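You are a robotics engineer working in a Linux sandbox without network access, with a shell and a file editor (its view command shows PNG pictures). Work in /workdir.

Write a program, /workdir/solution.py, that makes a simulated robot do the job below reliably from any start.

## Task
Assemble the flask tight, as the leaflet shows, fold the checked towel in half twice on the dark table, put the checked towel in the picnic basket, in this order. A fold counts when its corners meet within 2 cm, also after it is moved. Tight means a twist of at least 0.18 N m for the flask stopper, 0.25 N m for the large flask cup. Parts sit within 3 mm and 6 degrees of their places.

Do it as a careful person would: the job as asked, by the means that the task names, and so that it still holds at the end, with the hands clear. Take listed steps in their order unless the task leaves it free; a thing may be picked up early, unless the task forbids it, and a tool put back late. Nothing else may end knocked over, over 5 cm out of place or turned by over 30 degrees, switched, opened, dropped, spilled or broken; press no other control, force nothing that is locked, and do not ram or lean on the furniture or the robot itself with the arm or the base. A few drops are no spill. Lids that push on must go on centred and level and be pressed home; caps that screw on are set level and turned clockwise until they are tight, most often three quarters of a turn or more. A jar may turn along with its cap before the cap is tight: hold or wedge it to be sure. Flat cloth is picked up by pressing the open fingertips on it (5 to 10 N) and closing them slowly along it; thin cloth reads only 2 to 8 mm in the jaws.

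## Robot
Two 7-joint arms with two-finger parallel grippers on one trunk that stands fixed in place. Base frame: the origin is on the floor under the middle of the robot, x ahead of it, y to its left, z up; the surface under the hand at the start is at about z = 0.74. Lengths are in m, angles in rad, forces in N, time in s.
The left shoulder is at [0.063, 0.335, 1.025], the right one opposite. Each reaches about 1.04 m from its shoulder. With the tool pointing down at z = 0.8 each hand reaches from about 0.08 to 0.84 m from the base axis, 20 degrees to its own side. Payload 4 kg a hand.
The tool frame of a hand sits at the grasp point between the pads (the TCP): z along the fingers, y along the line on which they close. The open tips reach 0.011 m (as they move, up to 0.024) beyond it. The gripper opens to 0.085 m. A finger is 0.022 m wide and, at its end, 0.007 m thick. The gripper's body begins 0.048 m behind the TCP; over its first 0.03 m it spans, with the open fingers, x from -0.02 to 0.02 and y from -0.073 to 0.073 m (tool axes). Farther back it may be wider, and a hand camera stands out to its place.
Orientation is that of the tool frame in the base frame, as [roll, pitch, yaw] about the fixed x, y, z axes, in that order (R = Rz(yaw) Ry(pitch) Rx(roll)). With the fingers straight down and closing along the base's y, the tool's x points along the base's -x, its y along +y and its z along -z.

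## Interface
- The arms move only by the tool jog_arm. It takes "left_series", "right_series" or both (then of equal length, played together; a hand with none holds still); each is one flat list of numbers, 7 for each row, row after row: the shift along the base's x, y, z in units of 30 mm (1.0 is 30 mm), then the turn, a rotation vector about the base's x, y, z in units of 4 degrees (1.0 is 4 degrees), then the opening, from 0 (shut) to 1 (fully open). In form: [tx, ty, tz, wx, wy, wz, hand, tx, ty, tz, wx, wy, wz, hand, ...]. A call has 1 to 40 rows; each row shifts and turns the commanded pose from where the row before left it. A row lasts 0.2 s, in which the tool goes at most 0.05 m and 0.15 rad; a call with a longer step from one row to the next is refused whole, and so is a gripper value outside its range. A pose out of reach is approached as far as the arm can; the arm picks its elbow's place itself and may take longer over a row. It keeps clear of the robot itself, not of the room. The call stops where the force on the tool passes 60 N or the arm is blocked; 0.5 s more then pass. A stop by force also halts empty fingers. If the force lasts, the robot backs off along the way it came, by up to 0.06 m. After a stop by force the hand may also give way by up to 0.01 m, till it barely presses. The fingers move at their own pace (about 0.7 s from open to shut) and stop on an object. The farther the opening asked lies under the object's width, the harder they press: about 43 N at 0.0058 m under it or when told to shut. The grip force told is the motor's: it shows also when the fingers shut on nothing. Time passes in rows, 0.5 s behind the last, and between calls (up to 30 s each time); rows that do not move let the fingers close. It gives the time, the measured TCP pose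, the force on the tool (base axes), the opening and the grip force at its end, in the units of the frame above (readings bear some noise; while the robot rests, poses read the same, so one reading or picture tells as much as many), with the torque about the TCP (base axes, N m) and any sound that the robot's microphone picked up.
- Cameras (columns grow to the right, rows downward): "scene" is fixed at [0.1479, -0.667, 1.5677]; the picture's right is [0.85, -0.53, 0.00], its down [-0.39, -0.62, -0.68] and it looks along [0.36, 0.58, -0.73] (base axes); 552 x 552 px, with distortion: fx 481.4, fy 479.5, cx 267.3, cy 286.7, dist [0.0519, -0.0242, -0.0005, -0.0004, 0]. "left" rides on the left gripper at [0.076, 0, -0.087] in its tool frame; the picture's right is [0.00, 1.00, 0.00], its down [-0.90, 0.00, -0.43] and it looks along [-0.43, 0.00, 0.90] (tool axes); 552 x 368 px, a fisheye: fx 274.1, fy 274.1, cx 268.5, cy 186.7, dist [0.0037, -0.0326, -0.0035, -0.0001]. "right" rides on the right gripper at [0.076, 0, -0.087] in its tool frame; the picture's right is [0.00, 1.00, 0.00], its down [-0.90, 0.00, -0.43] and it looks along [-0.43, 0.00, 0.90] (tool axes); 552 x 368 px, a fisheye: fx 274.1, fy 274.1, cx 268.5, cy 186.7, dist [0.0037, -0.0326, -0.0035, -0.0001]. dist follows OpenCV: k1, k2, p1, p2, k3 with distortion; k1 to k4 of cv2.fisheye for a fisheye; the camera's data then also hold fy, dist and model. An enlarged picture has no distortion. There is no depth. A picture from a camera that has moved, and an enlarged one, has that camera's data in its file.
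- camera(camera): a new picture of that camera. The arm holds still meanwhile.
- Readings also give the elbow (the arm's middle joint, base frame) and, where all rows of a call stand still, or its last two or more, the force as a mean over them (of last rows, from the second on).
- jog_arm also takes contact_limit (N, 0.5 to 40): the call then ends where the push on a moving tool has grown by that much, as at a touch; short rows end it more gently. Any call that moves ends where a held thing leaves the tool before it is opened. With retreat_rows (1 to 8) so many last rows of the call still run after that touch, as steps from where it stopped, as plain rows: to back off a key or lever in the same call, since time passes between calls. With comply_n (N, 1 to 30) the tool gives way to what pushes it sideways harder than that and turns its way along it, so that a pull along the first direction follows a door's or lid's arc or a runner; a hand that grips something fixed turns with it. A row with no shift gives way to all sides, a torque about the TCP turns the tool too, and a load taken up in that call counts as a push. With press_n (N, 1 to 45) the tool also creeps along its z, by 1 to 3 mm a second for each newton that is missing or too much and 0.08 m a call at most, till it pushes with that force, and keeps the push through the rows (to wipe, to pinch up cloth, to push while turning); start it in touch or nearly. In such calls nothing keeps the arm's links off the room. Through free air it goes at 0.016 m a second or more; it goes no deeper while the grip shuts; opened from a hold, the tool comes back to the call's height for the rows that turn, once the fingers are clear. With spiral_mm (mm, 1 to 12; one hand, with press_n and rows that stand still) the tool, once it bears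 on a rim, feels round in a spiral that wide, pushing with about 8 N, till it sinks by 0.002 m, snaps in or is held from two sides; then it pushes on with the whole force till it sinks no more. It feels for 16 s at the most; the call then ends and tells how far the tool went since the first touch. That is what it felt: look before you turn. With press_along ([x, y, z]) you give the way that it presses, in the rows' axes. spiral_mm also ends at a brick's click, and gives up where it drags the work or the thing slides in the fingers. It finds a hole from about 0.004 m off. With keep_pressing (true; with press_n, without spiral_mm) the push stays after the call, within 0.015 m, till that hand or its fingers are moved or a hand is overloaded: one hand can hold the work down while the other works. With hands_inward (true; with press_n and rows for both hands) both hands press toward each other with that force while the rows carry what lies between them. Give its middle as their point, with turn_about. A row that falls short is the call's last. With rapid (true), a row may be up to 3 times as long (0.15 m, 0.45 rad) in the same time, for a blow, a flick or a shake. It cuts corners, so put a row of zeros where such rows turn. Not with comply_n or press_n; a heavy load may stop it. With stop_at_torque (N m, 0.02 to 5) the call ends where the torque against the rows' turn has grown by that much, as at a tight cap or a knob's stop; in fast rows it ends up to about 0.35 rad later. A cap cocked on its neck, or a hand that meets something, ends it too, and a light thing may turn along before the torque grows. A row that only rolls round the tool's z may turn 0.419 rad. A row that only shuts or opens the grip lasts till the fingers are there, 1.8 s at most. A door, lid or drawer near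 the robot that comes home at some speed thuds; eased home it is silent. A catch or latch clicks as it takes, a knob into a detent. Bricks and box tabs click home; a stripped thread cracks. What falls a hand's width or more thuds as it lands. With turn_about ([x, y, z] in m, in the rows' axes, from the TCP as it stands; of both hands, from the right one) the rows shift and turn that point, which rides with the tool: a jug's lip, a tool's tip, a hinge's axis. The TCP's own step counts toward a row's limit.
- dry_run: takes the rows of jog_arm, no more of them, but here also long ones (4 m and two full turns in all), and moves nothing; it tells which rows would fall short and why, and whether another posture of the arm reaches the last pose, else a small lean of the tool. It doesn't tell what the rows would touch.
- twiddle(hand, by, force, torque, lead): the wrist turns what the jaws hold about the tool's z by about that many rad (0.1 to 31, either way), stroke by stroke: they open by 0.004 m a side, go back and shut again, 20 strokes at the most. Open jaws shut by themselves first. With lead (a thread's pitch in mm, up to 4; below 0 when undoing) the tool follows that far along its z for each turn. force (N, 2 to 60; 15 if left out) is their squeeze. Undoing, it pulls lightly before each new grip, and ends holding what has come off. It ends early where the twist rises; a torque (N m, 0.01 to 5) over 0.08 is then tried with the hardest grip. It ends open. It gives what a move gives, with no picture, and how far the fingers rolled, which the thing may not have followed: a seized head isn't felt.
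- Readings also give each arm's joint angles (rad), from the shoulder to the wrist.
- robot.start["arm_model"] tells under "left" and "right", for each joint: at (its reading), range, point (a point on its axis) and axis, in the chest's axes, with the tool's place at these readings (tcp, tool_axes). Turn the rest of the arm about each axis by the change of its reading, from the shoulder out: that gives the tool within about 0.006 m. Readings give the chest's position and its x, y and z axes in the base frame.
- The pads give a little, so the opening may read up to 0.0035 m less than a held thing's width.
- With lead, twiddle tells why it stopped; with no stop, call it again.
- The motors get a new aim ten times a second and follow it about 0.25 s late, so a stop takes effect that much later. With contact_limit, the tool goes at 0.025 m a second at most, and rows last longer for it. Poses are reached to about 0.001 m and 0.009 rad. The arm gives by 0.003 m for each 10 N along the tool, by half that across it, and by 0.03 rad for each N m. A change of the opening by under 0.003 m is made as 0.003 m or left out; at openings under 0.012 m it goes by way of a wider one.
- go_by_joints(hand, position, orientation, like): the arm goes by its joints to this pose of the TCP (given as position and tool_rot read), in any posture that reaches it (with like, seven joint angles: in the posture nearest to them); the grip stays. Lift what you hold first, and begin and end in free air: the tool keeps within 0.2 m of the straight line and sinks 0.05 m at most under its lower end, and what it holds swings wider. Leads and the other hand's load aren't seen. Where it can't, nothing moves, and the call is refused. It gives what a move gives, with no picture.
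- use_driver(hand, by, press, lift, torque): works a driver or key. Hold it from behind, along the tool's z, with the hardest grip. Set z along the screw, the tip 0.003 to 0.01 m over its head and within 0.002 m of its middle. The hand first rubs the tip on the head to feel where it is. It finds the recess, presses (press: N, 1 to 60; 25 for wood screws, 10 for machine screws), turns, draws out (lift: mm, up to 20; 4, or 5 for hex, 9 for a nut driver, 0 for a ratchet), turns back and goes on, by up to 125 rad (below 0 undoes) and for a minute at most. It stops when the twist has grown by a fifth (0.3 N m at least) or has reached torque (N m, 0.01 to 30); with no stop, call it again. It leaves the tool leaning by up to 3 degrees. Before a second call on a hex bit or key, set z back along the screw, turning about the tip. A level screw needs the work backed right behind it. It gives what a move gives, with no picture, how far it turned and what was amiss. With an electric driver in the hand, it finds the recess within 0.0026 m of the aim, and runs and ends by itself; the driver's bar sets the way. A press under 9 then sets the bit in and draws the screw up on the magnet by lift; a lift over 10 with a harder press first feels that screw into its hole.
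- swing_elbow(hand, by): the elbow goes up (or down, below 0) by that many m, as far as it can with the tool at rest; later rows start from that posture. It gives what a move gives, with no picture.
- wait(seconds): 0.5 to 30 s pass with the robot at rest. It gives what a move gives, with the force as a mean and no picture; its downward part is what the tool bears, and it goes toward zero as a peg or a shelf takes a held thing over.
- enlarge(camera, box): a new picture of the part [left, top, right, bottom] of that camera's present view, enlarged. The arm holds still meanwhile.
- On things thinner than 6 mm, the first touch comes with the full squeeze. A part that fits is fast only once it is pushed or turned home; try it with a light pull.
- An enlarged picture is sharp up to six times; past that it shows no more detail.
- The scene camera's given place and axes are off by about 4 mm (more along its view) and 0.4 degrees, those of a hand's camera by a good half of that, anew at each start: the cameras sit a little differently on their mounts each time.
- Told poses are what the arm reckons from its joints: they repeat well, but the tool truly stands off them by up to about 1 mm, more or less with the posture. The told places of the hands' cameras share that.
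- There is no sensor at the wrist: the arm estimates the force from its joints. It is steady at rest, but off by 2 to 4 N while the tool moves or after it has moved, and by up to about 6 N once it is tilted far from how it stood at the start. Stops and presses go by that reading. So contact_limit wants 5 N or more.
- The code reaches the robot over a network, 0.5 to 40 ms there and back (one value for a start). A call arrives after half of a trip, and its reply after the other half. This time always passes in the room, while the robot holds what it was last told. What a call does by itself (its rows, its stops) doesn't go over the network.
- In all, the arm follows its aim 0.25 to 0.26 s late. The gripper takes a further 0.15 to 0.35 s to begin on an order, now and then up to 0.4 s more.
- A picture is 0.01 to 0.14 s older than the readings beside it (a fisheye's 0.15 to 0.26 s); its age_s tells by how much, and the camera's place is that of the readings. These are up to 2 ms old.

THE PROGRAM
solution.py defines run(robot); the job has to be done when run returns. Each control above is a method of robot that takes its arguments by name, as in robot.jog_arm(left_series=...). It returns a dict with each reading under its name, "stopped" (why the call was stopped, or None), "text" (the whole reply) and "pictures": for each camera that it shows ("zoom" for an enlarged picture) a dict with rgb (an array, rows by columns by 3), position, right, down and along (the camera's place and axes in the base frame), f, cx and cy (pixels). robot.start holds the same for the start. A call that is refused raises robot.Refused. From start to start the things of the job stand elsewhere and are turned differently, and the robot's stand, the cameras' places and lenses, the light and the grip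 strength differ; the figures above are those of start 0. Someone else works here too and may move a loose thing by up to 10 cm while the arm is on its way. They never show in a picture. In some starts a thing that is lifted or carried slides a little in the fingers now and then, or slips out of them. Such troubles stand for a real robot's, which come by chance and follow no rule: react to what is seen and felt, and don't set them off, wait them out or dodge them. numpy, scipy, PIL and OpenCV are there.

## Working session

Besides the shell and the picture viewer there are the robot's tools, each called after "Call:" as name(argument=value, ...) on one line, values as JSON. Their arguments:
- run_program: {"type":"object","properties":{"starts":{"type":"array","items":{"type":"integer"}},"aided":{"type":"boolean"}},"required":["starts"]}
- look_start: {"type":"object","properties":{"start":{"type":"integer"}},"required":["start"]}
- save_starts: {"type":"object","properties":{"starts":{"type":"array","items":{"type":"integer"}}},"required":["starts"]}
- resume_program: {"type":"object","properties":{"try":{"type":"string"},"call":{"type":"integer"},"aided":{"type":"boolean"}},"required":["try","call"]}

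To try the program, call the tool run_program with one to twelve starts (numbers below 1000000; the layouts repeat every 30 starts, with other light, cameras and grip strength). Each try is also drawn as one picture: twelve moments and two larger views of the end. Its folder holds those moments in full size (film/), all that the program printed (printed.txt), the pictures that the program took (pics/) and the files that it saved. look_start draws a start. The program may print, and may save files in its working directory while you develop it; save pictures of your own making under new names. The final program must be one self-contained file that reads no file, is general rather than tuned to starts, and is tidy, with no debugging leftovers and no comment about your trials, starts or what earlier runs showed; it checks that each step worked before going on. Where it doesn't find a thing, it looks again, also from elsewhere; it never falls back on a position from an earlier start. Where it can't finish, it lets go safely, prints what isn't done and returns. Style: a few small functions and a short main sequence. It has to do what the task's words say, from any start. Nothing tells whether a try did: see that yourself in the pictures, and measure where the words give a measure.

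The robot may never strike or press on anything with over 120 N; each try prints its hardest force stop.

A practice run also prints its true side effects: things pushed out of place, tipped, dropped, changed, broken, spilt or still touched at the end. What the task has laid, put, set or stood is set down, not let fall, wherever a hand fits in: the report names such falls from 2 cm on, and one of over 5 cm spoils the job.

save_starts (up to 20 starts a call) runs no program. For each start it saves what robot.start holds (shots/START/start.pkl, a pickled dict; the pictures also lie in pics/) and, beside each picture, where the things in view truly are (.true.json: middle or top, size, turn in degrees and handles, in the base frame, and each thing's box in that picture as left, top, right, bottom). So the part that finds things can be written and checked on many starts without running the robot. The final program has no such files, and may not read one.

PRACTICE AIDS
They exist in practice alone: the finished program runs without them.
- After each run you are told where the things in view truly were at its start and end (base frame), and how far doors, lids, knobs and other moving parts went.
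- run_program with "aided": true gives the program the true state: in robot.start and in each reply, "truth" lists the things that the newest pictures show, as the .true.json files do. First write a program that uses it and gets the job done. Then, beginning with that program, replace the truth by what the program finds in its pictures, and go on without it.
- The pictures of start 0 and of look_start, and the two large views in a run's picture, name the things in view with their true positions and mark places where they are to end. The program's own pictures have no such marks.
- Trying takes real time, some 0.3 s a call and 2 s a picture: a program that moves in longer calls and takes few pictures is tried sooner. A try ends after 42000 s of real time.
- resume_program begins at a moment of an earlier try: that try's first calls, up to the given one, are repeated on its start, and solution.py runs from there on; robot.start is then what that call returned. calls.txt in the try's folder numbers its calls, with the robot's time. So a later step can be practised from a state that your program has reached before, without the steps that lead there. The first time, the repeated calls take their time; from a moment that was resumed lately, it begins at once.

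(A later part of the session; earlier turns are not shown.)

```bash
cd /workdir; cat src/b_see.py src/c_table.py
```

```text
def in_view(camera, points):
    """Which points a hand camera sees past its open fingers."""
    column, row = np.moveaxis(project(camera, points), -1, 0)
    u, v = (column - camera["cx"]) / camera["f"], (row - camera["cy"]) / camera["f"]
    return (np.hypot(u, v) < 0.93) & (row > 1) & (v < 0.5) & ((v < 0.11) | (np.abs(u) < 0.26))


def tones(rgb, wood):
    """Log lightness, redness and blueness, each against the table's colour."""
    red, green, blue = np.moveaxis(np.log((rgb + 4.0) / (wood + 4.0)), -1, 0)
    return np.stack([green, red - green, blue - green], -1).astype(np.float32)


def wood_colour(camera):
    """The table's colour in this picture."""
    pixels = camera["rgb"][::3, ::3].reshape(-1, 3).astype(float) + 1
    red, green, blue = pixels.T
    brown = (red > 1.25 * green) & (red < 1.65 * green) & (green > 1.2 * blue) & (green < 1.7 * blue) & (red > 45)
    return np.median(pixels[brown] if brown.sum() > 200 else pixels, axis=0)


def annulus(inner, outer, pitch):
    """A filter that takes the mean between two radii."""
    steps = np.arange(-round(outer / pitch) - 1, round(outer / pitch) + 2) * pitch
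    radius = np.hypot(*np.meshgrid(steps, steps))
    weights = np.clip(np.minimum(radius - inner, outer - radius) / pitch + 0.5, 0, 1)
    return (weights / weights.sum()).astype(np.float32)


def disc(radius):
    return cv2.getStructuringElement(cv2.MORPH_ELLIPSE, (2 * radius + 1, 2 * radius + 1))


class Grid:
    """Square cells over a stretch of the table; the first index runs along x."""

    def __init__(self, low, high, pitch):
        self.low, self.pitch = np.array(low, float), pitch
        self.xy = np.stack(np.meshgrid(*(np.arange(a, b, pitch) for a, b in zip(low, high)), indexing="ij"), -1)
        self.shape = self.xy.shape[:2]

    def level(self, height):
        return np.dstack([self.xy, np.full(self.shape, TABLE + height)])

    def places(self, cells):
        """Where these cells lie, given in OpenCV's order."""
        return self.low + cells.reshape(-1, 2)[:, ::-1] * self.pitch

    def lookup(self, values, xy):
        index = np.moveaxis((np.asarray(xy)[..., :2] - self.low) / self.pitch, -1, 0)
        return ndimage.map_coordinates(values, index.reshape(2, -1), order=1, mode="nearest").reshape(index.shape[1:])


def hull(mask):
    """The filled convex hull of a mask."""
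    filled = np.zeros(mask.shape, np.uint8)
    if mask.any():
        cv2.fillConvexPoly(filled, cv2.convexHull(cv2.findNonZero(mask.astype(np.uint8))), 1)
    return filled > 0


def blobs(mask):
    """The connected pieces of a mask, largest first."""
    labels, count = ndimage.label(mask)
    sizes = np.bincount(labels.ravel())[1:]
    return [labels == index + 1 for index in np.argsort(-sizes)[:20]] if count else []


def morph(mask, operation, radius):
    return cv2.morphologyEx(mask.astype(np.uint8), operation, disc(radius)) > 0


# ---------------------------------------------------------------- the flask's parts

# Sizes in m. radius: of the outline; waist: where the pads take it, so far (hold) under its top;
# hole, rim: radii of the top face; tone: that face's colour, as tones() gives it;
# seat: height of the part's foot in the finished flask; thread: how far it screws down to that.
Part = namedtuple("Part", "name radius waist hold hole rim height tone seat thread")
FLASK = Part("tea flask", 0.0303, 0.0234, 0.028, 0.0148, 0.0176, 0.162, (0.70, -0.32, 0.29), 0.000, 0)
SLEEVE = Part("cork sleeve", 0.0303, 0.0303, 0.008, 0.0273, 0.0303, 0.060, (0.25, -0.04, -0.05), 0.030, 0)
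BAND = Part("grip band", 0.0303, 0.0303, 0.010, 0.0273, 0.0303, 0.018, (0.42, -0.08, -0.65), 0.090, 0)
RING = Part("shoulder ring", 0.0282, 0.0282, 0.008, 0.0239, 0.0282, 0.010, (0.15, 0.20, -0.12), 0.130, 0)
INFUSER = Part("leaf infuser", 0.0173, 0.0173, 0.005, 0.0109, 0.0173, 0.050, (0.70, -0.31, 0.31), 0.120, 0)
SEAL = Part("stopper seal", 0.0174, 0.0174, 0.007, 0.0079, 0.0174, 0.012, (-0.30, 0.65, 0.23), 0.167, 0)
STOPPER = Part("flask stopper", 0.0174, 0.0174, 0.011, 0, 0.0172, 0.023, (-0.15, -0.30, 0.32), 0.170, 0.006)
SMALL_CUP = Part("small flask cup", 0.0222, 0.0222, 0.020, 0, 0.0219, 0.048, (0.95, -0.32, 0.28), 0.150, 0)
LARGE_CUP = Part("large flask cup", 0.0270, 0.0270, 0.020, 0, 0.0267, 0.062, (0.20, -0.65, 0.14), 0.140, 0.006)
PARTS = (SLEEVE, BAND, RING, INFUSER, SEAL, STOPPER, SMALL_CUP, LARGE_CUP)
TONE_WEIGHTS = np.array([0.4, 1.5, 1.0], np.float32)


def rims_of(part):
    return [radius for radius in (part.hole, part.rim) if radius]


def stray(image, part):
    """How far these tones lie from that of the part's top."""
    return length((image - np.float32(part.tone)) * TONE_WEIGHTS)


def likeness(part, image, pitch):
    """For each cell of a level view in tones, how much it looks like the middle of the part's top."""
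    def mean(values, inner, outer):
        return cv2.filter2D(values, -1, annulus(inner, outer, pitch))

    radius = 0.022 if part is FLASK else part.rim
    inner = part.hole + 0.0007 if part.hole else -1
    face = mean(image, inner, radius - 0.0007)
    contrast = [length(face - mean(image, radius + 0.002, radius + 0.006))]
    if part.hole:
        contrast.append(length(face - mean(image, part.hole - 0.005, part.hole - 0.001)))
    contrast = np.minimum(np.mean(contrast, 0), 2 * np.min(contrast, 0)).clip(0, 0.6)
    return contrast - 2 * mean(stray(image, part), inner, radius - 0.0007)


def candidates(part, views, on_table):
    """The likeliest places of a part in these hand pictures, best first."""
    grid = Grid((0.2, -0.8), (0.95, 0.85), 0.002)
    total, weight = np.zeros(grid.shape), np.zeros(grid.shape)
    points = grid.level(part.height)
    for view in views:
        row, column = ((view["position"][:2] - grid.low) / grid.pitch).astype(int)
        window = np.s_[max(row - 170, 0):row + 170, max(column - 140, 0):max(column + 140, 1)]
        seen = cv2.erode(in_view(view, points[window]).astype(np.uint8), disc(int(part.radius / grid.pitch)),
                         borderValue=0)
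        rays = view["position"] - points[window]
        share = seen * (rays[..., 2] / length(rays)) ** 6
        total[window] += share * likeness(part, tones(sample(view, points[window]), wood_colour(view)), grid.pitch)
        weight[window] += share
    score = np.where((weight > 0.05) & on_table(grid.xy), total / (weight + 1e-9), -9)
    peaks = np.argwhere((score == ndimage.maximum_filter(score, 21)) & (score > -9))
    peaks = sorted(map(tuple, peaks), key=lambda cell: -score[cell])[:4]
    return [grid.xy[cell] for cell in peaks]


# ---------------------------------------------------------------- the table

Thing = namedtuple("Thing", "xy part")


class Table:
    """What stands where: the top's edges, leaflets, low clutter, and loose things as upright cylinders."""

    def __init__(self, views):
        self.grid = grid = Grid((0.1, -1.1), (1.05, 0.95), 0.005)
        points, x = grid.level(0), grid.xy[..., 0]
        seen = np.array([in_view(view, points) for view in views])
        light, red, blue = np.moveaxis([tones(sample(view, points), wood_colour(view)) for view in views], -1, 0)
        wood = seen & (np.abs(light + 0.05) < 0.45) & (np.abs(red + 0.04) < 0.11) & (np.abs(blue - 0.04) < 0.12)
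        grey = seen & (red < -0.17) & (blue > 0.12)
        self.bare = morph(wood.sum(0) > 0.25 * seen.sum(0), cv2.MORPH_OPEN, 1)
        top = blobs(morph(self.bare, cv2.MORPH_OPEN, 3))[0]
        self.front, self.back = np.percentile(x[top], [0.2, 99.8])
        self.top = hull(blobs(morph(self.bare, cv2.MORPH_OPEN, 1))[0])
        paper = (grey.sum(0) > 0.5 * seen.sum(0)) & ~self.bare & (x > self.front) & (x < self.back - 0.01)
        self.tall = np.zeros(grid.shape, bool)
        for sheet in blobs(morph(morph(paper, cv2.MORPH_CLOSE, 1), cv2.MORPH_OPEN, 3)):
            if sheet.sum() > 150 and x[sheet].max() > self.back - 0.1 and x[sheet].min() > self.front + 0.15:
                self.tall |= hull(sheet)
        self.clutter = morph(~self.bare & (x > self.front + 0.02), cv2.MORPH_OPEN, 1) | self.tall
        self.to_tall, self.to_clutter = self.distances(self.tall), self.distances(self.clutter)
        self.things = {}

    def distances(self, mask):
        return ndimage.distance_transform_edt(~mask) * self.grid.pitch

    def wipe(self, xy, radius):
        """Strike a loose thing's own traces from the clutter."""
        away = length(self.grid.xy - xy)
        labels, _ = ndimage.label(self.clutter)
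        for label in set(labels[away < radius]) - {0}:
            trace = labels == label
            self.clutter &= ~(trace if away[trace].max() < radius + 0.06 else away < radius + 0.01)
        self.to_clutter = self.distances(self.clutter | self.tall)

    def holds(self, xy):
        """Whether a thing could stand at these places."""
        return (self.grid.lookup(self.top, xy) & (xy[..., 0] > self.front + 0.01) & (xy[..., 0] < self.back - 0.01)
                & (self.grid.lookup(self.to_tall, xy) > 0.01))

    def apart(self, xy, but=()):
        """How far these places lie from the nearest loose thing's middle."""
        return np.min([np.ones(np.shape(xy)[:-1])] + [length(xy - thing.xy) for name, thing in self.things.items()
                                                      if name not in but], 0)

    def room(self, centres, radii, but=(), slack=0):
        """The least gap between these balls and everything that stands on the table, give or take the slack."""
        xy, height = centres[..., :2], centres[..., 2] - TABLE
        foot = xy - np.multiply.outer(height.clip(0, 0.29), [0.24, 0])        # leaflets lean back
        sides = [(self.grid.lookup(self.to_tall, foot), 0.29), (self.back + 0.03 - xy[..., 0], 9),
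                 (self.grid.lookup(self.to_clutter, xy) - slack, 0.075)]
        sides += [(length(xy - thing.xy) - thing.part.radius - slack, thing.part.height)
                  for name, thing in self.things.items() if name not in but]
        gaps = [np.hypot(np.maximum(across, 0), np.maximum(height - top, 0)) for across, top in sides]
        return (np.min(gaps, 0) - radii).min(-1)

    def spots(self, name, near, apart):
        """Free places for a loose thing, best first: so far from the others, and near this place."""
        xy = self.grid.xy[::3, ::3].reshape(-1, 2)
        xy = xy[(xy[:, 0] > self.front + 0.055) & (self.grid.lookup(self.to_clutter, xy) > 0.055)]
        gap = self.apart(xy, [name])
        order = np.argsort(0.1 * length(xy - near) - np.minimum(gap, apart))
        return xy[order][gap[order] > 0.07]


def hand_balls(position, attitude, width, load=None):
    """Balls that cover the hand and its load."""
    pad = width / 2
    paired = [(0, pad + 0.004, 0.008, 0.012), (0, pad + 0.012, -0.018, 0.015), (0, 0.052, -0.058, 0.022),
              (0.076, 0.02, -0.1, 0.03)]
    balls = paired + [(x, -y, z, radius) for x, y, z, radius in paired]
    balls = np.array(balls + [(0, 0, -z, 0.045) for z in (0.1, 0.15, 0.2, 0.25, 0.31)])
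    centres, radii = position + balls[:, :3] @ tool_axes(attitude).T, balls[:, 3]
    if load:
        radius = load.part.radius
        centres, radii = np.vstack([centres, position - UP * (load.hang - radius / 2)]), np.append(radii, radius)
    return centres, radii


def hand_room(table, poses, width, load=None, but=(), slack=0):
    return min(table.room(*hand_balls(*pose, width, load), but, slack) for pose in poses)


def draw_in(arm, position, attitude):
    """The place nearest to this one, at its height, that the arm reaches in this attitude."""
    outward = np.append(heading(bearing(position - 0.31 * tool_axes(attitude)[:, 2] - arm.shoulder)), 0)
    for shift in sorted(np.arange(-0.3, 0.15, 0.01), key=abs):
        if arm.reaches(position + shift * outward, attitude, 0.008):
            return position + shift * outward
    return position


def travel(arm, table, position, attitude, pause=0):
    """Go up, across and down to a pose, high enough to clear everything on the way even if it was shifted."""
    routes = []
    for height in np.arange(max(arm.aim[2], position[2]) - TABLE, 0.5, 0.03):
        over_start = draw_in(arm, at(arm.aim, height), arm.attitude)
        over_end = draw_in(arm, at(position, height), attitude)
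        across = arm.line(over_end, attitude, 0.035, start=(over_start, arm.attitude))
        across = [(over_start, arm.attitude)] + [(draw_in(arm, *pose), pose[1]) for pose in across]
        room = hand_room(table, across, arm.width, arm.load, slack=0.1)
        routes.append((min(room, 0.02) - 0.001 * height, across + [(position, attitude)]))
        if room > 0.02:
            break
    poses = []
    for pose in max(routes, key=lambda route: route[0])[1]:
        poses += arm.line(*pose, step=0.045, start=poses[-1] if poses else None)
    if not play({arm: poses + poses[-1:] * pause}):
        raise Mishap(f"the {arm.side} arm was stopped on its way")


def best_attitude(arm, table, poses_of, width, pitches=(0,), but=()):
    """(room, attitude) in which the arm reaches all positions of poses_of(attitude) with the most room."""
    choices = []
    for pitch in pitches:
        for yaw in np.arange(-3.6, 3.6, 0.15):
            attitude = np.array([yaw, pitch, 0])
            poses = [(position, attitude) for position in poses_of(attitude)]
            if all(arm.reaches(*pose) for pose in poses):
                room = hand_room(table, poses, width, but=but)
                twist = abs(yaw - bearing(poses[0][0] - arm.shoulder))
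                choices.append((min(room, 0.025) - 0.002 * twist - 0.03 * abs(pitch), room, attitude))
    return max(choices, key=lambda choice: choice[0])[1:] if choices else (-1, None)


def rest_pose(arm):
    return np.array([0.42, 1.45 * arm.shoulder[1], 1.12]), np.array([0, 0.1, 0])


def rest(arm, table):
    """Park the arm high up on its own side, with its elbow up."""
    if length(arm.aim - rest_pose(arm)[0]) > 0.001:
        travel(arm, table, *rest_pose(arm))
    if abs(arm.read("joint angles")[2]) > 0.6:
        arm.swing(*rest_pose(arm))


def survey(arms):
    """Hand pictures of the whole table, in a far row and a near row."""
    play({arm: arm.line([0.42, arm.aim[1], 1.15]) for arm in arms})
    for arm in arms:
        arm.swing(*rest_pose(arm))
    views = []
    for x, pitch, order in [(0.58, 0.445, 1), (0.46, -0.15, -1)]:
        for sideways in [(0.6, -0.2), (0.4, -0.4), (0.2, -0.6), (0.0, -0.75)][::order]:
            paths = {arm: arm.line([x, y, 1.08], (0, pitch, 0)) for arm, y in zip(arms, sideways)}
            play({arm: poses + poses[-1:] * 2 for arm, poses in paths.items()})
            views += [arm.picture() for arm in arms]
    for index, arm in enumerate(arms):
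        arm.wood = np.median([wood_colour(view) for view in views[index::2]], 0)
    return views


def find_basket(views):
    """The middle of the wicker basket and the bearing of its long side, or None."""
    grid = Grid((0.15, -1.15), (0.95, 0.15), 0.004)
    rim = grid.level(0.05)
    weights = np.array([in_view(view, rim) * ((view["position"][2] - rim[..., 2]) / length(view["position"] - rim)) ** 4
                        for view in views])
    wicker = [cv2.blur(tones(sample(view, rim), wood_colour(view))[..., 1:].sum(-1), (3, 3)) < -0.22 for view in views]
    pieces = blobs(morph((weights * wicker).sum(0) > 0.5 * weights.sum(0), cv2.MORPH_OPEN, 3))
    if not pieces:
        return None
    box = grid.places(cv2.boxPoints(cv2.minAreaRect(cv2.findNonZero(pieces[0].astype(np.uint8)))))
    short, long = sorted((box[1] - box[0], box[2] - box[1]), key=length)
    log("basket", box.mean(0), length(short), length(long))
    if abs(length(short) - 0.21) > 0.03 or abs(length(long) - 0.295) > 0.03:
        return None
    return box.mean(0), bearing(long * np.sign(long[0]))
```

```bash
cd /workdir; cat src/d_flask.py
```

```text
# ---------------------------------------------------------------- finding and carrying parts

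Load = namedtuple("Load", "part hang")      # hang: the TCP's height above the part's foot
LEANS = (0, 0.2, 0.35, 0.5, 0.65)           # pitches that take a hand beyond its upright reach


def lens_over(point, attitude, distance=0.187):
    """Where the TCP stands when the hand camera is straight above this point."""
    return point + distance * UP - tool_axes(attitude) @ LENS


def measure(arm, thing):
    """The exact middle of a thing's top face, seen from above, or None if it isn't about there."""
    part, top = thing.part, at(thing.xy, thing.part.height)
    picture = arm.close_up(top, part.rim + 0.016)
    centre, contrast = fit_rims(picture, top, rims_of(part), 0.009)
    face = sample(picture, (centre + max((part.hole + part.rim) / 2, part.rim - 0.003) * SPOKES)[None])
    unlike = np.percentile(stray(tones(face, arm.wood), part), 80)
    log("measure", part.name, part.height, (centre - top)[:2], "c", contrast / len(rims_of(part)), "u", unlike, np.median(tones(face, arm.wood)[0], 0))
    if contrast < 0.25 * len(rims_of(part)) or unlike > 0.6:
        return None
    return (centre - arm.axes @ arm.lens_error)[:2]


def look_around(arm, table, thing, spread):
    """Likely places of a thing, from three new pictures around where it was."""
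    views = []
    for sideways in (-spread, 0, spread):
        target = at(thing.xy + [0, sideways], 0)
        attitude = np.array([bearing(target - arm.shoulder), 0.2, 0])
        travel(arm, table, draw_in(arm, lens_over(target, attitude, 0.44), attitude), attitude, pause=3)
        views.append(arm.picture())
    return candidates(thing.part, views, lambda xy: table.holds(xy) & (table.apart(xy, [thing.part.name]) > 0.03))


def locate(arm, table, name):
    """Look straight down on a thing and note where it stands; search for it if it isn't there."""
    last = table.things[name]
    for spread in (0, 0.08, 0.25, 0.45):
        for xy in look_around(arm, table, last, spread)[:2] if spread else [last.xy]:
            table.things[name] = thing = last._replace(xy=xy)
            top = at(xy, thing.part.height)
            room, attitude = best_attitude(arm, table, lambda pose: [lens_over(top, pose)], arm.width, LEANS)
            if room > 0:
                travel(arm, table, lens_over(top, attitude), attitude, pause=3)
                xy = measure(arm, thing)
                if xy is not None:
                    table.things[name] = thing._replace(xy=xy)
                    return xy
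        table.things[name] = last
    raise Failure(f"the {name} is nowhere to be seen")


def calibrate(arm, table):
    """Find the hand camera's sideways error by looking at the flask from three sides."""
    top = at(locate(arm, table, FLASK.name), FLASK.height)
    equations, sightings = [], []
    for turn in (-1.4, 0, 1.4):
        attitude = np.array([bearing(top - arm.shoulder) + turn, 0, 0])
        travel(arm, table, lens_over(top, attitude), attitude, pause=3)
        sightings.append(measure(arm, table.things[FLASK.name]))
        equations.append(np.hstack([np.eye(2), arm.axes[:2, :2]]))
    if any(sighting is None for sighting in sightings):
        raise Mishap("the flask went out of sight")
    solution, residue = np.linalg.lstsq(np.vstack(equations), np.hstack(sightings), rcond=None)[:2]
    log("calibrate", solution, np.sqrt(residue))
    if residue[0] > 0.001 ** 2:
        raise Mishap("the sightings of the flask disagree")
    arm.lens_error += np.append(solution[2:], 0)


def grasp_point(thing, attitude):
    """Where the TCP stands to hold a thing by its top."""
    part = thing.part
    tips = at(thing.xy, max(part.height - part.hold, 0.002 + 0.011 * np.sin(attitude[1])))
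    return tips - tip_reach(2 * part.waist) * tool_axes(attitude)[:, 2]


def open_width(part):
    return min(2 * part.waist + 0.022, JAWS)


def grasp_attitude(arm, table, thing, pitches=(0,)):
    """The best attitude in which the arm can take or leave a thing, or None."""
    def poses_of(attitude):
        return [grasp_point(thing, attitude) + lift * UP for lift in (0, 0.05)]

    room, attitude = best_attitude(arm, table, poses_of, open_width(thing.part), pitches, [thing.part.name])
    return attitude if room > 0.004 else None


def holds(arm):
    return abs(arm.opening - 2 * arm.load.part.waist) < 0.004


def pick(arm, table, name, attitude):
    """Take a thing that was just located, and lift it off the table."""
    thing = table.things[name]
    grasp = grasp_point(thing, attitude)
    arm.width = open_width(thing.part)
    travel(arm, table, grasp + (thing.part.hold + 0.012) * UP, attitude)
    if not arm.go(grasp + 0.001 * UP, contact_limit=9):
        raise Mishap(f"the fingers met something beside the {name}")
    arm.settle(grasp, attitude)
    arm.grip(2 * thing.part.waist - 0.007)
    arm.load = Load(thing.part, grasp[2] - TABLE)
    show(arm, "picked " + name)
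    if not holds(arm):
        raise Mishap(f"the fingers missed the {name}")


def let_go(arm):
    """Open the fingers and draw them up off the load."""
    part, arm.load = arm.load.part, None
    arm.grip(min(2 * part.waist + 0.016, JAWS))
    arm.go(arm.aim + (part.hold + 0.01) * UP)


def put_down(arm, table, spots):
    """Stand the load on the first of these places that the arm can get to."""
    part, hang = arm.load
    for xy in spots:
        attitude = grasp_attitude(arm, table, Thing(xy, part), [arm.attitude[1]])
        if attitude is not None:
            stand = grasp_point(Thing(xy, part), attitude)
            travel(arm, table, stand + 0.025 * UP, attitude)
            arm.go(stand - 0.003 * UP, contact_limit=6)
            table.things[part.name] = Thing(xy, part)
            return let_go(arm)
    raise Failure(f"there is no room for the {part.name}")


def move(arms, table, name, spots):
    """Carry a thing to one of these places, with the first arm that can take it."""
    for arm, other in (arms, arms[::-1]):
        if grasp_attitude(arm, table, table.things[name], LEANS) is not None:
            rest(other, table)
            locate(arm, table, name)
            attitude = grasp_attitude(arm, table, table.things[name], LEANS)
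            if attitude is None:
                raise Mishap(f"the {name} got out of reach")
            pick(arm, table, name, attitude)
            del table.things[name]
            return put_down(arm, table, spots)
    raise Failure(f"neither hand can take the {name}")


def recover(arms, table):
    """After a mishap: stand a held part on the table, and get the hands clear."""
    for arm in arms:
        if arm.load and holds(arm):
            table.things.pop(arm.load.part.name, None)
            put_down(arm, table, table.spots(arm.load.part.name, arm.aim[:2], 0.11))
        elif arm.load:
            table.things[arm.load.part.name] = Thing(arm.position[:2], arm.load.part)
            let_go(arm)


def persist(arms, table, step, *arguments):
    """Do a step, starting it anew after each mishap."""
    for _ in range(5):
        try:
            return step(arms, table, *arguments)
        except Mishap as mishap:
            print(f"{mishap}; trying again")
            log("MISHAP", mishap); show(arms[0], "mishap"); show(arms[1], "mishap")
            recover(arms, table)
    raise Failure(f"{step.__name__} kept going wrong")


# ---------------------------------------------------------------- assembling the flask

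def workable(arms, table, xy):
    """Whether the first arm can build on a flask here while the second holds it from the side."""
    builder, holder = (length(xy - arm.shoulder[:2]) for arm in arms)
    return ((0.36 < builder) & (builder < 0.6) & (0.73 < holder) & (holder < 0.97)
            & (table.grid.lookup(table.to_tall, xy) > 0.15) & (xy[..., 0] > table.front + 0.035))


def work_spots(arms, table):
    spots = table.spots(FLASK.name, table.things[FLASK.name].xy, 0.12)
    return spots[workable(arms, table, spots)]


def share_roles(arms, table):
    """(builder, holder): the arm that can take more of the parts builds."""
    def merit(pair):
        within = sum(grasp_attitude(pair[0], table, table.things[part.name]) is not None for part in PARTS)
        return len(work_spots(pair, table)) > 0, within

    return max((arms, arms[::-1]), key=merit)


def set_up(arms, table):
    """Stand the flask where both arms can work on it, and calibrate the builder's camera there."""
    xy = table.things[FLASK.name].xy
    if not workable(arms, table, xy) or table.apart(xy, [FLASK.name]) < 0.1:
        move(arms, table, FLASK.name, work_spots(arms, table))
    rest(arms[1], table)
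    calibrate(arms[0], table)


def in_hand(arm):
    """Where the top of the load sits in the fingers, as the hand camera sees it."""
    part, hang = arm.load
    arm.go(pause=1)
    top = arm.position + arm.axes[:, 2] * (hang - part.height)
    centre, contrast = fit_rims(arm.close_up(top, part.rim + 0.012), top, rims_of(part), 0.009)
    log("in hand", arm.axes.T @ (centre - top), contrast, arm.opening)
    return arm.axes.T @ (centre - top)


def take(arms, table, part):
    """The builder takes a part with its fingers upright, once it stands where that can be done."""
    builder = arms[0]
    if grasp_attitude(builder, table, table.things[part.name]) is None:
        spots = table.spots(part.name, table.things[FLASK.name].xy, 0.12)
        move(arms, table, part.name,
             (xy for xy in spots if grasp_attitude(builder, table, Thing(xy, part)) is not None))
    rest(arms[1], table)
    locate(builder, table, part.name)
    attitude = grasp_attitude(builder, table, table.things[part.name])
    if attitude is None:
        raise Mishap(f"the {part.name} got out of reach")
    pick(builder, table, part.name, attitude)
    del table.things[part.name]


def lower_onto(arm, xy, depth):
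    """Lower the TCP over the flask, feeling for the way in if need be; True if it bears at that height."""
    for spiral in (0, 3):
        if spiral:
            arm.go(pause=2, press_n=8, spiral_mm=spiral)
            show(arm, "spiral")
            xy = arm.position[:2]
        touched = not arm.go(at(xy, depth - 0.006), contact_limit=7)
        show(arm, "down"); log("over seat", arm.position[2] - TABLE - depth)
        if arm.position[2] - TABLE < depth + 0.003:
            return touched
    return False


def hold_flask(holder, table, xy):
    """Take the flask by its sleeve from the side and press it to the table; returns the way back."""
    def approach(turn):
        attitude = np.array([bearing(xy - holder.shoulder[:2]) + turn, 1.35, 0])
        back = -np.append(heading(attitude[0]), 0)
        return [(at(xy, height) + out * back, attitude) for out, height in ((0.2, 0.37), (0.1, 0.115), (0, 0.092))]

    ways = [way for way in map(approach, (0, 0.15, -0.15, 0.3, -0.3)) if all(holder.reaches(*pose) for pose in way)]
    if not ways:
        raise Failure("the second hand cannot reach the flask")
    way = max(ways, key=lambda way: min(hand_room(table, way, JAWS, but=[FLASK.name]), 0.015))
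    holder.grip(JAWS)
    holder.swing(*way[0])
    holder.go(*way[1])
    holder.settle(*way[2])
    holder.grip(0)
    holder.go(pause=3, press_n=16, press_along=[0, 0, -1], keep_pressing=True)
    show(holder, "holding")
    return way[::-1]


def release_flask(holder, way):
    holder.go(holder.position + 0.0003 * UP)
    holder.grip(JAWS)
    for pose in way[1:]:
        holder.go(*pose)
    holder.swing(*rest_pose(holder))


def tighten(arm, part):
    """Screw the held part down till the twist rises, then firm it; True if it is tight at its seat."""
    start = arm.position[2]
    reply = arm.call("twiddle", hand=arm.side, by=24, force=20, torque=0.33, lead=3)
    arm.resync()
    show(arm, "twiddle"); log("sank", start - arm.position[2], tru(arm, part.name))
    arm.width = arm.opening
    arm.go(attitude=[bearing(arm.aim - arm.shoulder) + 0.5, *arm.attitude[1:]])
    arm.grip(0)
    poses = arm.line(attitude=arm.attitude - [0.6, 0, 0], count=20)
    firm = not play({arm: poses}, stop_at_torque=0.33)
    show(arm, "firm")
    return firm or "twist at the wrist rose" in reply["text"]


def mount(arms, table, part):
    """Take a part and seat it on the flask."""
    builder, holder = arms
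    take(arms, table, part)
    hang, gripped = builder.load.hang, in_hand(builder)
    xy = locate(builder, table, FLASK.name)
    flask = table.things[FLASK.name].part
    attitude = np.array([bearing(xy - builder.shoulder[:2]), 0, 0])
    travel(builder, table, at(xy, flask.height + hang + 0.025), attitude)
    builder.settle(at(xy, flask.height + hang + 0.004), attitude)
    if length(in_hand(builder) - gripped) > 0.0015 or not holds(builder):
        raise Mishap(f"the {part.name} slid in the fingers")
    if not lower_onto(builder, xy, max(part.seat + part.thread + hang, flask.height - PALM)):
        builder.go(at(builder.aim, flask.height + hang + 0.02))
        raise Mishap(f"the {part.name} did not go on")
    if part is not SLEEVE:
        builder.go(pause=3, press_n=10)
        show(builder, "press")
    tight = True
    if part.thread:
        way = hold_flask(holder, table, builder.position[:2])
        tight = tighten(builder, part)
    let_go(builder)
    builder.go(at(builder.aim, max(flask.height, part.seat + part.height) + 0.04))
    if part.thread:
        release_flask(holder, way)
    if not tight:
        raise Failure(f"the {part.name} did not get tight")
    if part.seat + part.height > flask.height:
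        crown = part._replace(name=FLASK.name, radius=FLASK.radius, height=part.seat + part.height)
        table.things[FLASK.name] = Thing(builder.position[:2], crown)


def assemble(arms, table, views):
    for part in (FLASK, *PARTS):
        places = candidates(part, views, table.holds)
        if not places:
            raise Failure(f"the {part.name} is nowhere to be seen")
        table.things[part.name] = Thing(places[0], part)
        table.wipe(places[0], part.radius)
    log({name: thing.xy for name, thing in table.things.items()})
    arms = share_roles(arms, table)
    log("builder", arms[0].side)
    persist(arms, table, set_up)
    for part in PARTS:
        persist(arms, table, mount, part)
        log("mounted", part.name, arms[0].read("joint angles"))
    return arms
```

```bash
cd /workdir; cat src/e_cloth.py
```

```text
# ---------------------------------------------------------------- seeing the towel

LONG, SHORT = 0.43, 0.313                   # the towel's sides
CHECK = 0.0391                              # the period of its checks
Zone = namedtuple("Zone", "far y")          # where the towel is worked on: its far limit and its middle


def look_down(arms, table, zone):
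    """Pictures from both hands, high over the near and the far part of the zone, so that no glare is in all."""
    for arm in arms:
        arm.width = JAWS
    follow({arm: [(draw_in(arm, at(arm.aim, max(arm.aim[2] - TABLE, 0.2)), arm.attitude), arm.attitude)]
            for arm in arms}, step=0.045)
    views = []
    for ahead, pitch in ((0.07, 0.4), (0.24, 0)):
        attitude = np.array([0, pitch, 0])
        follow({arm: [(lens_over(at((table.front + ahead, zone.y - 0.17 * arm.winding), 0), attitude, 0.42), attitude)]
                for arm in arms}, step=0.045, pause=3)
        views += [arm.picture() for arm in arms]
    for arm in arms:
        if abs(arm.read("joint angles")[2]) > 0.3:
            log("elbow reset", arm.side, arm.read("joint angles"))
            arm.swing(arm.aim, arm.attitude)
    return views


def local_mean(values, cells, blur):
    """Around each cell of a grid, the mean of the values in the chosen cells."""
    return ndimage.gaussian_filter(values * cells, blur) / (ndimage.gaussian_filter(1.0 * cells, blur) + 1e-9)


def checked_cells(light, red, blue, allowed):
    """The largest patch of cells that lie between cream squares in most of these level views."""
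    seen = ~light.mask
    paler = ndimage.gaussian_filter(red.data, (0, 7, 7)) - ndimage.gaussian_filter(red.data, (0, 1, 1))
    cream = ((red < -0.15) & (paler > 0.04) & (red + blue < 0.03) & (light > -1.1)).filled(False) & allowed
    checked = [morph(morph(squares, cv2.MORPH_OPEN, 1), cv2.MORPH_CLOSE, 11) for squares in cream]
    pieces = blobs(morph(np.sum(checked & seen, 0) > 0.55 * seen.sum(0), cv2.MORPH_OPEN, 2))
    if not pieces or pieces[0].sum() < 1000:
        raise Mishap("the towel is not to be seen")
    return ndimage.binary_fill_holes(pieces[0])


def towel_cells(light, red, blue, on_table):
    """The checked cells and all up to the rim round them, in a blend of tones that evens out checks and glare."""
    wicker = morph(np.ma.median(red + blue, 0).filled(0) < -0.25, cv2.MORPH_OPEN, 5)
    foreign = morph(wicker, cv2.MORPH_DILATE, 2) | light.mask.all(0)
    core = checked_cells(light, red, blue, on_table & ~foreign)
    outside = foreign | ~morph(core, cv2.MORPH_DILATE, 18)
    blend = cv2.GaussianBlur(np.ma.median(light - 1.3 * blue - 0.5 * red, 0).filled(-1), (0, 0), 0.7)
    wood = local_mean(blend, on_table & ~foreign & ~morph(core, cv2.MORPH_DILATE, 11), 12)
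    bright = blend > np.maximum(wood + 0.2, (wood + local_mean(blend, core, 12)) / 2)
    inside = blobs(morph(core | bright & ~outside, cv2.MORPH_ERODE, 1))[0]
    image = cv2.merge([np.uint8(np.clip(100 + 120 * blend, 0, 255))] * 3)
    cells = cv2.watershed(image, np.int32(np.where(inside, 2, outside))) == 2
    return ndimage.binary_fill_holes(blobs(morph(morph(cells, cv2.MORPH_CLOSE, 2), cv2.MORPH_OPEN, 1))[0])


class Outline:
    """The towel as seen from above: the cells that it covers, and which way its checks run."""

    def __init__(self, views, table, zone):
        self.grid = grid = Grid((table.front - 0.05, zone.y - 0.62), (table.front + 0.45, zone.y + 0.45), 0.002)
        points = grid.level(0.003)
        x = grid.xy[..., 0]
        seen = np.array([in_view(view, points) for view in views]) & (x > table.front - 0.03) & (x < zone.far)
        layers = [tones(cv2.blur(sample(view, points), (2, 2)), wood_colour(view)) for view in views]
        light, red, blue = (np.ma.array(tone, mask=~seen) for tone in np.moveaxis(layers, -1, 0))
        self.mask = towel_cells(light, red, blue, x > table.front + 0.003)
        self.handy = (x > table.front + 0.022) & (x < zone.far - 0.05)
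        self.area = self.mask.sum() * grid.pitch ** 2
        self.depth = (ndimage.distance_transform_edt(self.mask) - ndimage.distance_transform_edt(~self.mask)) * grid.pitch
        checks = red.mean(0).filled(0)
        checks = (checks - checks[self.mask].mean()) * self.mask
        waves = {angle: np.exp(2j * np.pi / CHECK * grid.xy @ heading(angle)) for angle in np.arange(12) * np.pi / 12}
        self.grain = sum(np.exp(4j * angle) * np.abs(ndimage.gaussian_filter(checks * wave, 10)) ** 2
                         for angle, wave in waves.items())
        self.clear = 0.3 * np.percentile(np.abs(self.grain[self.mask]), 90)
        cells = cv2.findNonZero(self.mask.astype(np.uint8))
        self.vertices = grid.places(cv2.approxPolyDP(cv2.convexHull(cells), 4, True))
        box = grid.places(cv2.boxPoints(cv2.minAreaRect(cells)))
        self.centre = box.mean(0)
        self.ahead = max(box - np.roll(box, 1, 0), key=lambda side: side[0] / length(side))
        self.ahead /= length(self.ahead)
        self.left = heading(bearing(self.ahead) + np.pi / 2)
        self.size = np.ptp(box @ np.transpose([self.ahead, self.left]), axis=0)

    def edge(self, start, direction):
        """Where a ray from this place leaves the towel."""
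        across = np.multiply.outer(np.linspace(-0.02, 0.02, 11), heading(bearing(direction) + np.pi / 2))
        rays = start + across[:, None] + np.multiply.outer(np.arange(0.0005, 0.3, 0.001), direction)
        return start + direction * 0.001 * np.median((self.grid.lookup(self.depth, rays) > 0).sum(1))

    def inside(self, xy, inset):
        """The place nearest to this one that lies so far inside the towel, and where a hand can pinch it."""
        places = self.grid.xy[(self.depth >= min(inset, self.depth.max())) & self.handy]
        if not len(places):
            raise Failure("the towel hangs off the table")
        return places[np.argmin(length(places - xy))]

    def along_checks(self, places, angle):
        """From 1 where clear checks run at this angle, over 0 where they are blurred, to -1 where they cross it."""
        grain = self.grid.lookup(self.grain, places)
        return np.mean(np.cos(np.angle(grain) - 4 * angle) * np.minimum(np.abs(grain) / self.clear, 1))

    def corner_likeness(self, vertex):
        """How much a vertex looks like one of the towel's own corners, from 0 to 1."""
        offsets = self.grid.xy[self.mask] - vertex
        offsets = offsets[(length(offsets) < 0.07) & (length(offsets) > 0.025)]
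        spread = len(offsets) * self.grid.pitch ** 2 / (0.07 ** 2 - 0.025 ** 2) * 2
        inward = bearing(offsets.sum(0))
        squareness = 1 - abs(spread - 1.62) / 0.7
        return max(squareness, 0) * max(self.along_checks(vertex + 0.05 * heading(inward), inward + np.pi / 4), 0)

    def hem_likeness(self, first, second):
        """How much the line between two vertices looks like a long hem, by its length, course, checks and ends."""
        span, angle, line = length(second - first), bearing(second - first), np.linspace(first, second, 13)[2:-2]
        astray = np.mean(np.abs(self.grid.lookup(self.depth, line)))
        beside = line + 0.025 * self.inward(first, second)
        hem = max(self.along_checks(beside, angle), 0) * max(1 - astray / 0.025, 0)
        ends = [self.corner_likeness(vertex) for vertex in (first, second)]
        short = min(ends) * (abs(span - SHORT) < 0.02)
        return hem * (1.6 * min(span / LONG, 1) - 2 * short) + 0.8 * sum(ends) - abs(span - LONG) / 0.25

    def inward(self, first, second):
        """The direction from the line between two vertices into the towel."""
        across = heading(bearing(second - first) + np.pi / 2)
        return across if across @ (self.centre - first) > 0 else -across

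    def corner_gap(self, side):
        """How far the cloth stays from the place where its near edge and its left (1) or right (-1) edge meet."""
        outward = -self.ahead, side * self.left
        cells = self.grid.xy[self.mask]
        inner = cells[np.argmax(cells @ sum(outward))] - 0.045 * sum(outward)
        return -float(self.grid.lookup(self.depth, sum(self.edge(inner, direction) for direction in outward) - inner))


def see_towel(arms, table, zone):
    views = look_down(arms, table, zone)
    outline = Outline(views, table, zone)
    record(arms, views, table, zone, outline)
    return outline


# ---------------------------------------------------------------- handling cloth

BITE = 0.05                                 # how much cloth a pinch gathers
ABREAST = -np.pi / 2                        # bearing from the left hand to the right one when they are side by side
TILTS = sorted(((pitch, roll) for pitch in np.arange(-0.9, 1, 0.1) for roll in np.arange(-0.9, 1, 0.1)),
               key=lambda tilt: np.hypot(*tilt))[:250]


def tips_of(arm):
    return arm.position + tip_reach(arm.width) * arm.axes[:, 2]


def stance(arm, table, tips, yaw, pitch=0, roll=0):
    """The pose that puts the shut fingertips at this point, as near to this attitude as can be, or None."""
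    for turn in (0, 0.3, -0.3, 0.7, -0.7, 1.2, -1.2):
        for tilt in TILTS:
            attitude = np.array([yaw + turn, pitch + tilt[0], roll + tilt[1]])
            position = tips + 0.011 * abs(np.sin(attitude[1])) * UP - tip_reach(0) * tool_axes(attitude)[:, 2]
            if (arm.reaches(position, attitude) and arm.posture(position, attitude)[5] > 0.2
                    and hand_room(table, [(position, attitude)], BITE) > 0.003):
                return position, attitude
    return None


def follow(routes, step=0.03, pause=0, **options):
    """Lead the arms through their poses in step with each other; True if they got to the end."""
    paths = {arm: [(arm.aim, arm.attitude)] for arm in routes}
    for goals in zip(*routes.values()):
        if any(goal is None for goal in goals):
            raise Mishap("the towel is out of reach")
        count = max(len(arm.line(*goal, step, start=paths[arm][-1])) for arm, goal in zip(routes, goals))
        for arm, goal in zip(routes, goals):
            paths[arm] += arm.line(*goal, count=count, start=paths[arm][-1])
    return play({arm: poses[1:] + poses[-1:] * pause for arm, poses in paths.items()}, **options)


def lift(arms, height, **options):
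    return follow({arm: [(arm.aim + height * UP, arm.attitude)] for arm in arms}, **options)


def arms_gap(poses):
    """The least distance between the middle lines of the two forearms and hands in these poses."""
    lines = []
    for arm, (position, attitude) in poses.items():
        along = tool_axes(attitude)[:, 2]
        wrist, lean = position - 0.31 * along, arm.posture(position, attitude)[1]
        elbow = arm.shoulder + UPPER * np.append(np.sin(lean) * heading(bearing(wrist - arm.shoulder)), np.cos(lean))
        lines.append(np.vstack([np.linspace(elbow, wrist, 9), np.linspace(wrist, position - 0.1 * along, 6)]))
    return length(lines[0][:, None] - lines[1]).min()


def holding(arms, least=0.0015):
    return [arm for arm in arms if arm.width == 0 and arm.opening > least]


def gather(poses, bite):
    """Press the open fingertips on the cloth, close them along it and lift it a little."""
    for arm in poses:
        if arm.width == 0:
            arm.go(poses[arm][0] + 0.004 * UP)
        arm.width = bite
    follow({arm: [(position + height * UP, attitude) for height in (0.03, 0.008)]
            for arm, (position, attitude) in poses.items()}, pause=2)
    widths = [bite] * 5 + [*np.arange(bite - 0.006, 0.002, -0.006), 0, 0, 0]
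    rows = [float(value) for width in widths for value in (0, 0, 0, 0, 0, 0, width / JAWS)]
    next(iter(poses)).call("jog_arm", **{f"{arm.side}_series": rows for arm in poses},
                           press_n=V.get("press", 9), press_along=[0, 0, -1])
    for arm in poses:
        arm.width = 0
        arm.resync()
    lift(poses, 0.004, pause=2)
    for arm in poses:
        if arm.read("finger_force") < 20:       # stalled against the table's friction: give the order anew
            arm.grip(0.0035)
            arm.grip(0)
    lift(poses, 0.016, step=0.015, pause=1)
    st(poses, "lifted %d" % (1000 * bite))


def approach(poses):
    """Bring the hands over their poses, each from its own side."""
    if any(pose is None for pose in poses.values()):
        raise Mishap("the towel is out of reach")
    for arm in poses:
        arm.width = BITE
    if not follow({arm: [(draw_in(arm, position + [0, -0.07 * arm.winding, 0.17], attitude), attitude),
                         (position + 0.06 * UP, attitude)] for arm, (position, attitude) in poses.items()}, step=0.045):
        raise Mishap("the hands were stopped on their way to the towel")


def pinch(poses, bite=BITE, least=0.0015):
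    """Pinch the cloth under the hands; one that gets less than it should tries a wider bite."""
    for wider in (0, 0.005, 0.012, 0.02):
        gather({arm: pose for arm, pose in poses.items() if not holding([arm], least)}, bite + wider)
        if len(holding(poses, least)) == len(poses):
            return
    release(list(poses))
    raise Mishap("the fingers did not get the towel")


def release(arms, width=0.022):
    if not arms:
        return
    for arm in arms:
        arm.width = width
    lift(arms, 0)
    follow({arm: [(arm.aim - 0.07 * arm.axes[:, 2], arm.attitude)] for arm in arms}, step=0.02)


class Carrier:
    """Two hands that hold the towel between them and turn with it."""

    def __init__(self, arms, table):
        self.arms, self.table, self.pitches = arms, table, [0, 0]
        self.yaws = [arm.attitude[0] - self.axis for arm in arms]
        self.span = self.distance

    @property
    def middle(self):
        return np.mean([tips_of(arm)[:2] for arm in self.arms], 0)

    @property
    def distance(self):
        return length(tips_of(self.arms[1]) - tips_of(self.arms[0]))

    @property
    def axis(self):
        return ABREAST + wrap(bearing(tips_of(self.arms[1]) - tips_of(self.arms[0])) - ABREAST)

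    def go(self, stations, roll=0, **options):
        """Lead the hands through (middle, height, axis) stations; True if they got to the end."""
        return follow({arm: [stance(arm, self.table, at(middle + side * self.span * heading(axis), height),
                                    yaw + axis, pitch, roll) for middle, height, axis in stations]
                       for arm, side, yaw, pitch in zip(self.arms, (-0.5, 0.5), self.yaws, self.pitches)}, **options)

    def carry(self, stations, **options):
        if not self.go(stations, **options) or len(holding(self.arms)) < 2:
            raise Mishap("the towel did not follow both hands")

    def stretch(self, zone):
        """Lift the towel over the zone and draw the hands apart till it is taut."""
        over = np.array([self.table.front + 0.12, zone.y])
        self.span -= 0.01
        if self.span < SHORT:
            self.pitches = [arm.attitude[1] for arm in self.arms]
        self.carry([(self.middle, 0.2, (self.axis + ABREAST) / 2), (over, 0.38, ABREAST)], step=0.04)
        self.span = 0.53
        self.go([(over, 0.38, ABREAST)], contact_limit=5)
        self.span = self.distance - 0.008
        st(self.arms, f"taut {self.span:.3f}")

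    def lay(self, y, hang, end, height=0.004):
        """Let the towel hang before the table and draw it up over the edge, which smooths it, as far as x = end."""
        front = self.table.front
        stations = [(np.array([x, y]), z, ABREAST) for x, z in (
            (front - 0.045, hang + 0.02), (front - 0.04, 0.45 * hang), (front + 0.05, 0.06),
            (end - 0.03, height + 0.02), (end, height))]
        self.carry(stations[:1], pause=4)
        if V.get("watch"): rel(self.arms, "before edge"); log("    ", [a.attitude for a in self.arms], [tips_of(a) for a in self.arms]); peek_scene(self.arms[0], "edge", at(self.middle, 0.1), 0.2)
        self.carry(stations[1:])


def trail(arm, other, table, zone):
    """Lay the towel out with one hand, from that arm's side of the zone to the other."""
    rest(other, table)
    x = table.front + 0.15
    stations = [(tips_of(arm), 0.25)] + [((x, zone.y + arm.winding * y), z) for y, z in
                                         ((-0.2, 0.46), (-0.1, 0.4), (0.17, 0.06), (0.24, 0.015))]
    follow({arm: [stance(arm, table, at(xy, z), bearing(xy[:2] - arm.shoulder[:2])) for xy, z in stations]}, step=0.04)
    release([arm])
    rest(arm, table)
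```

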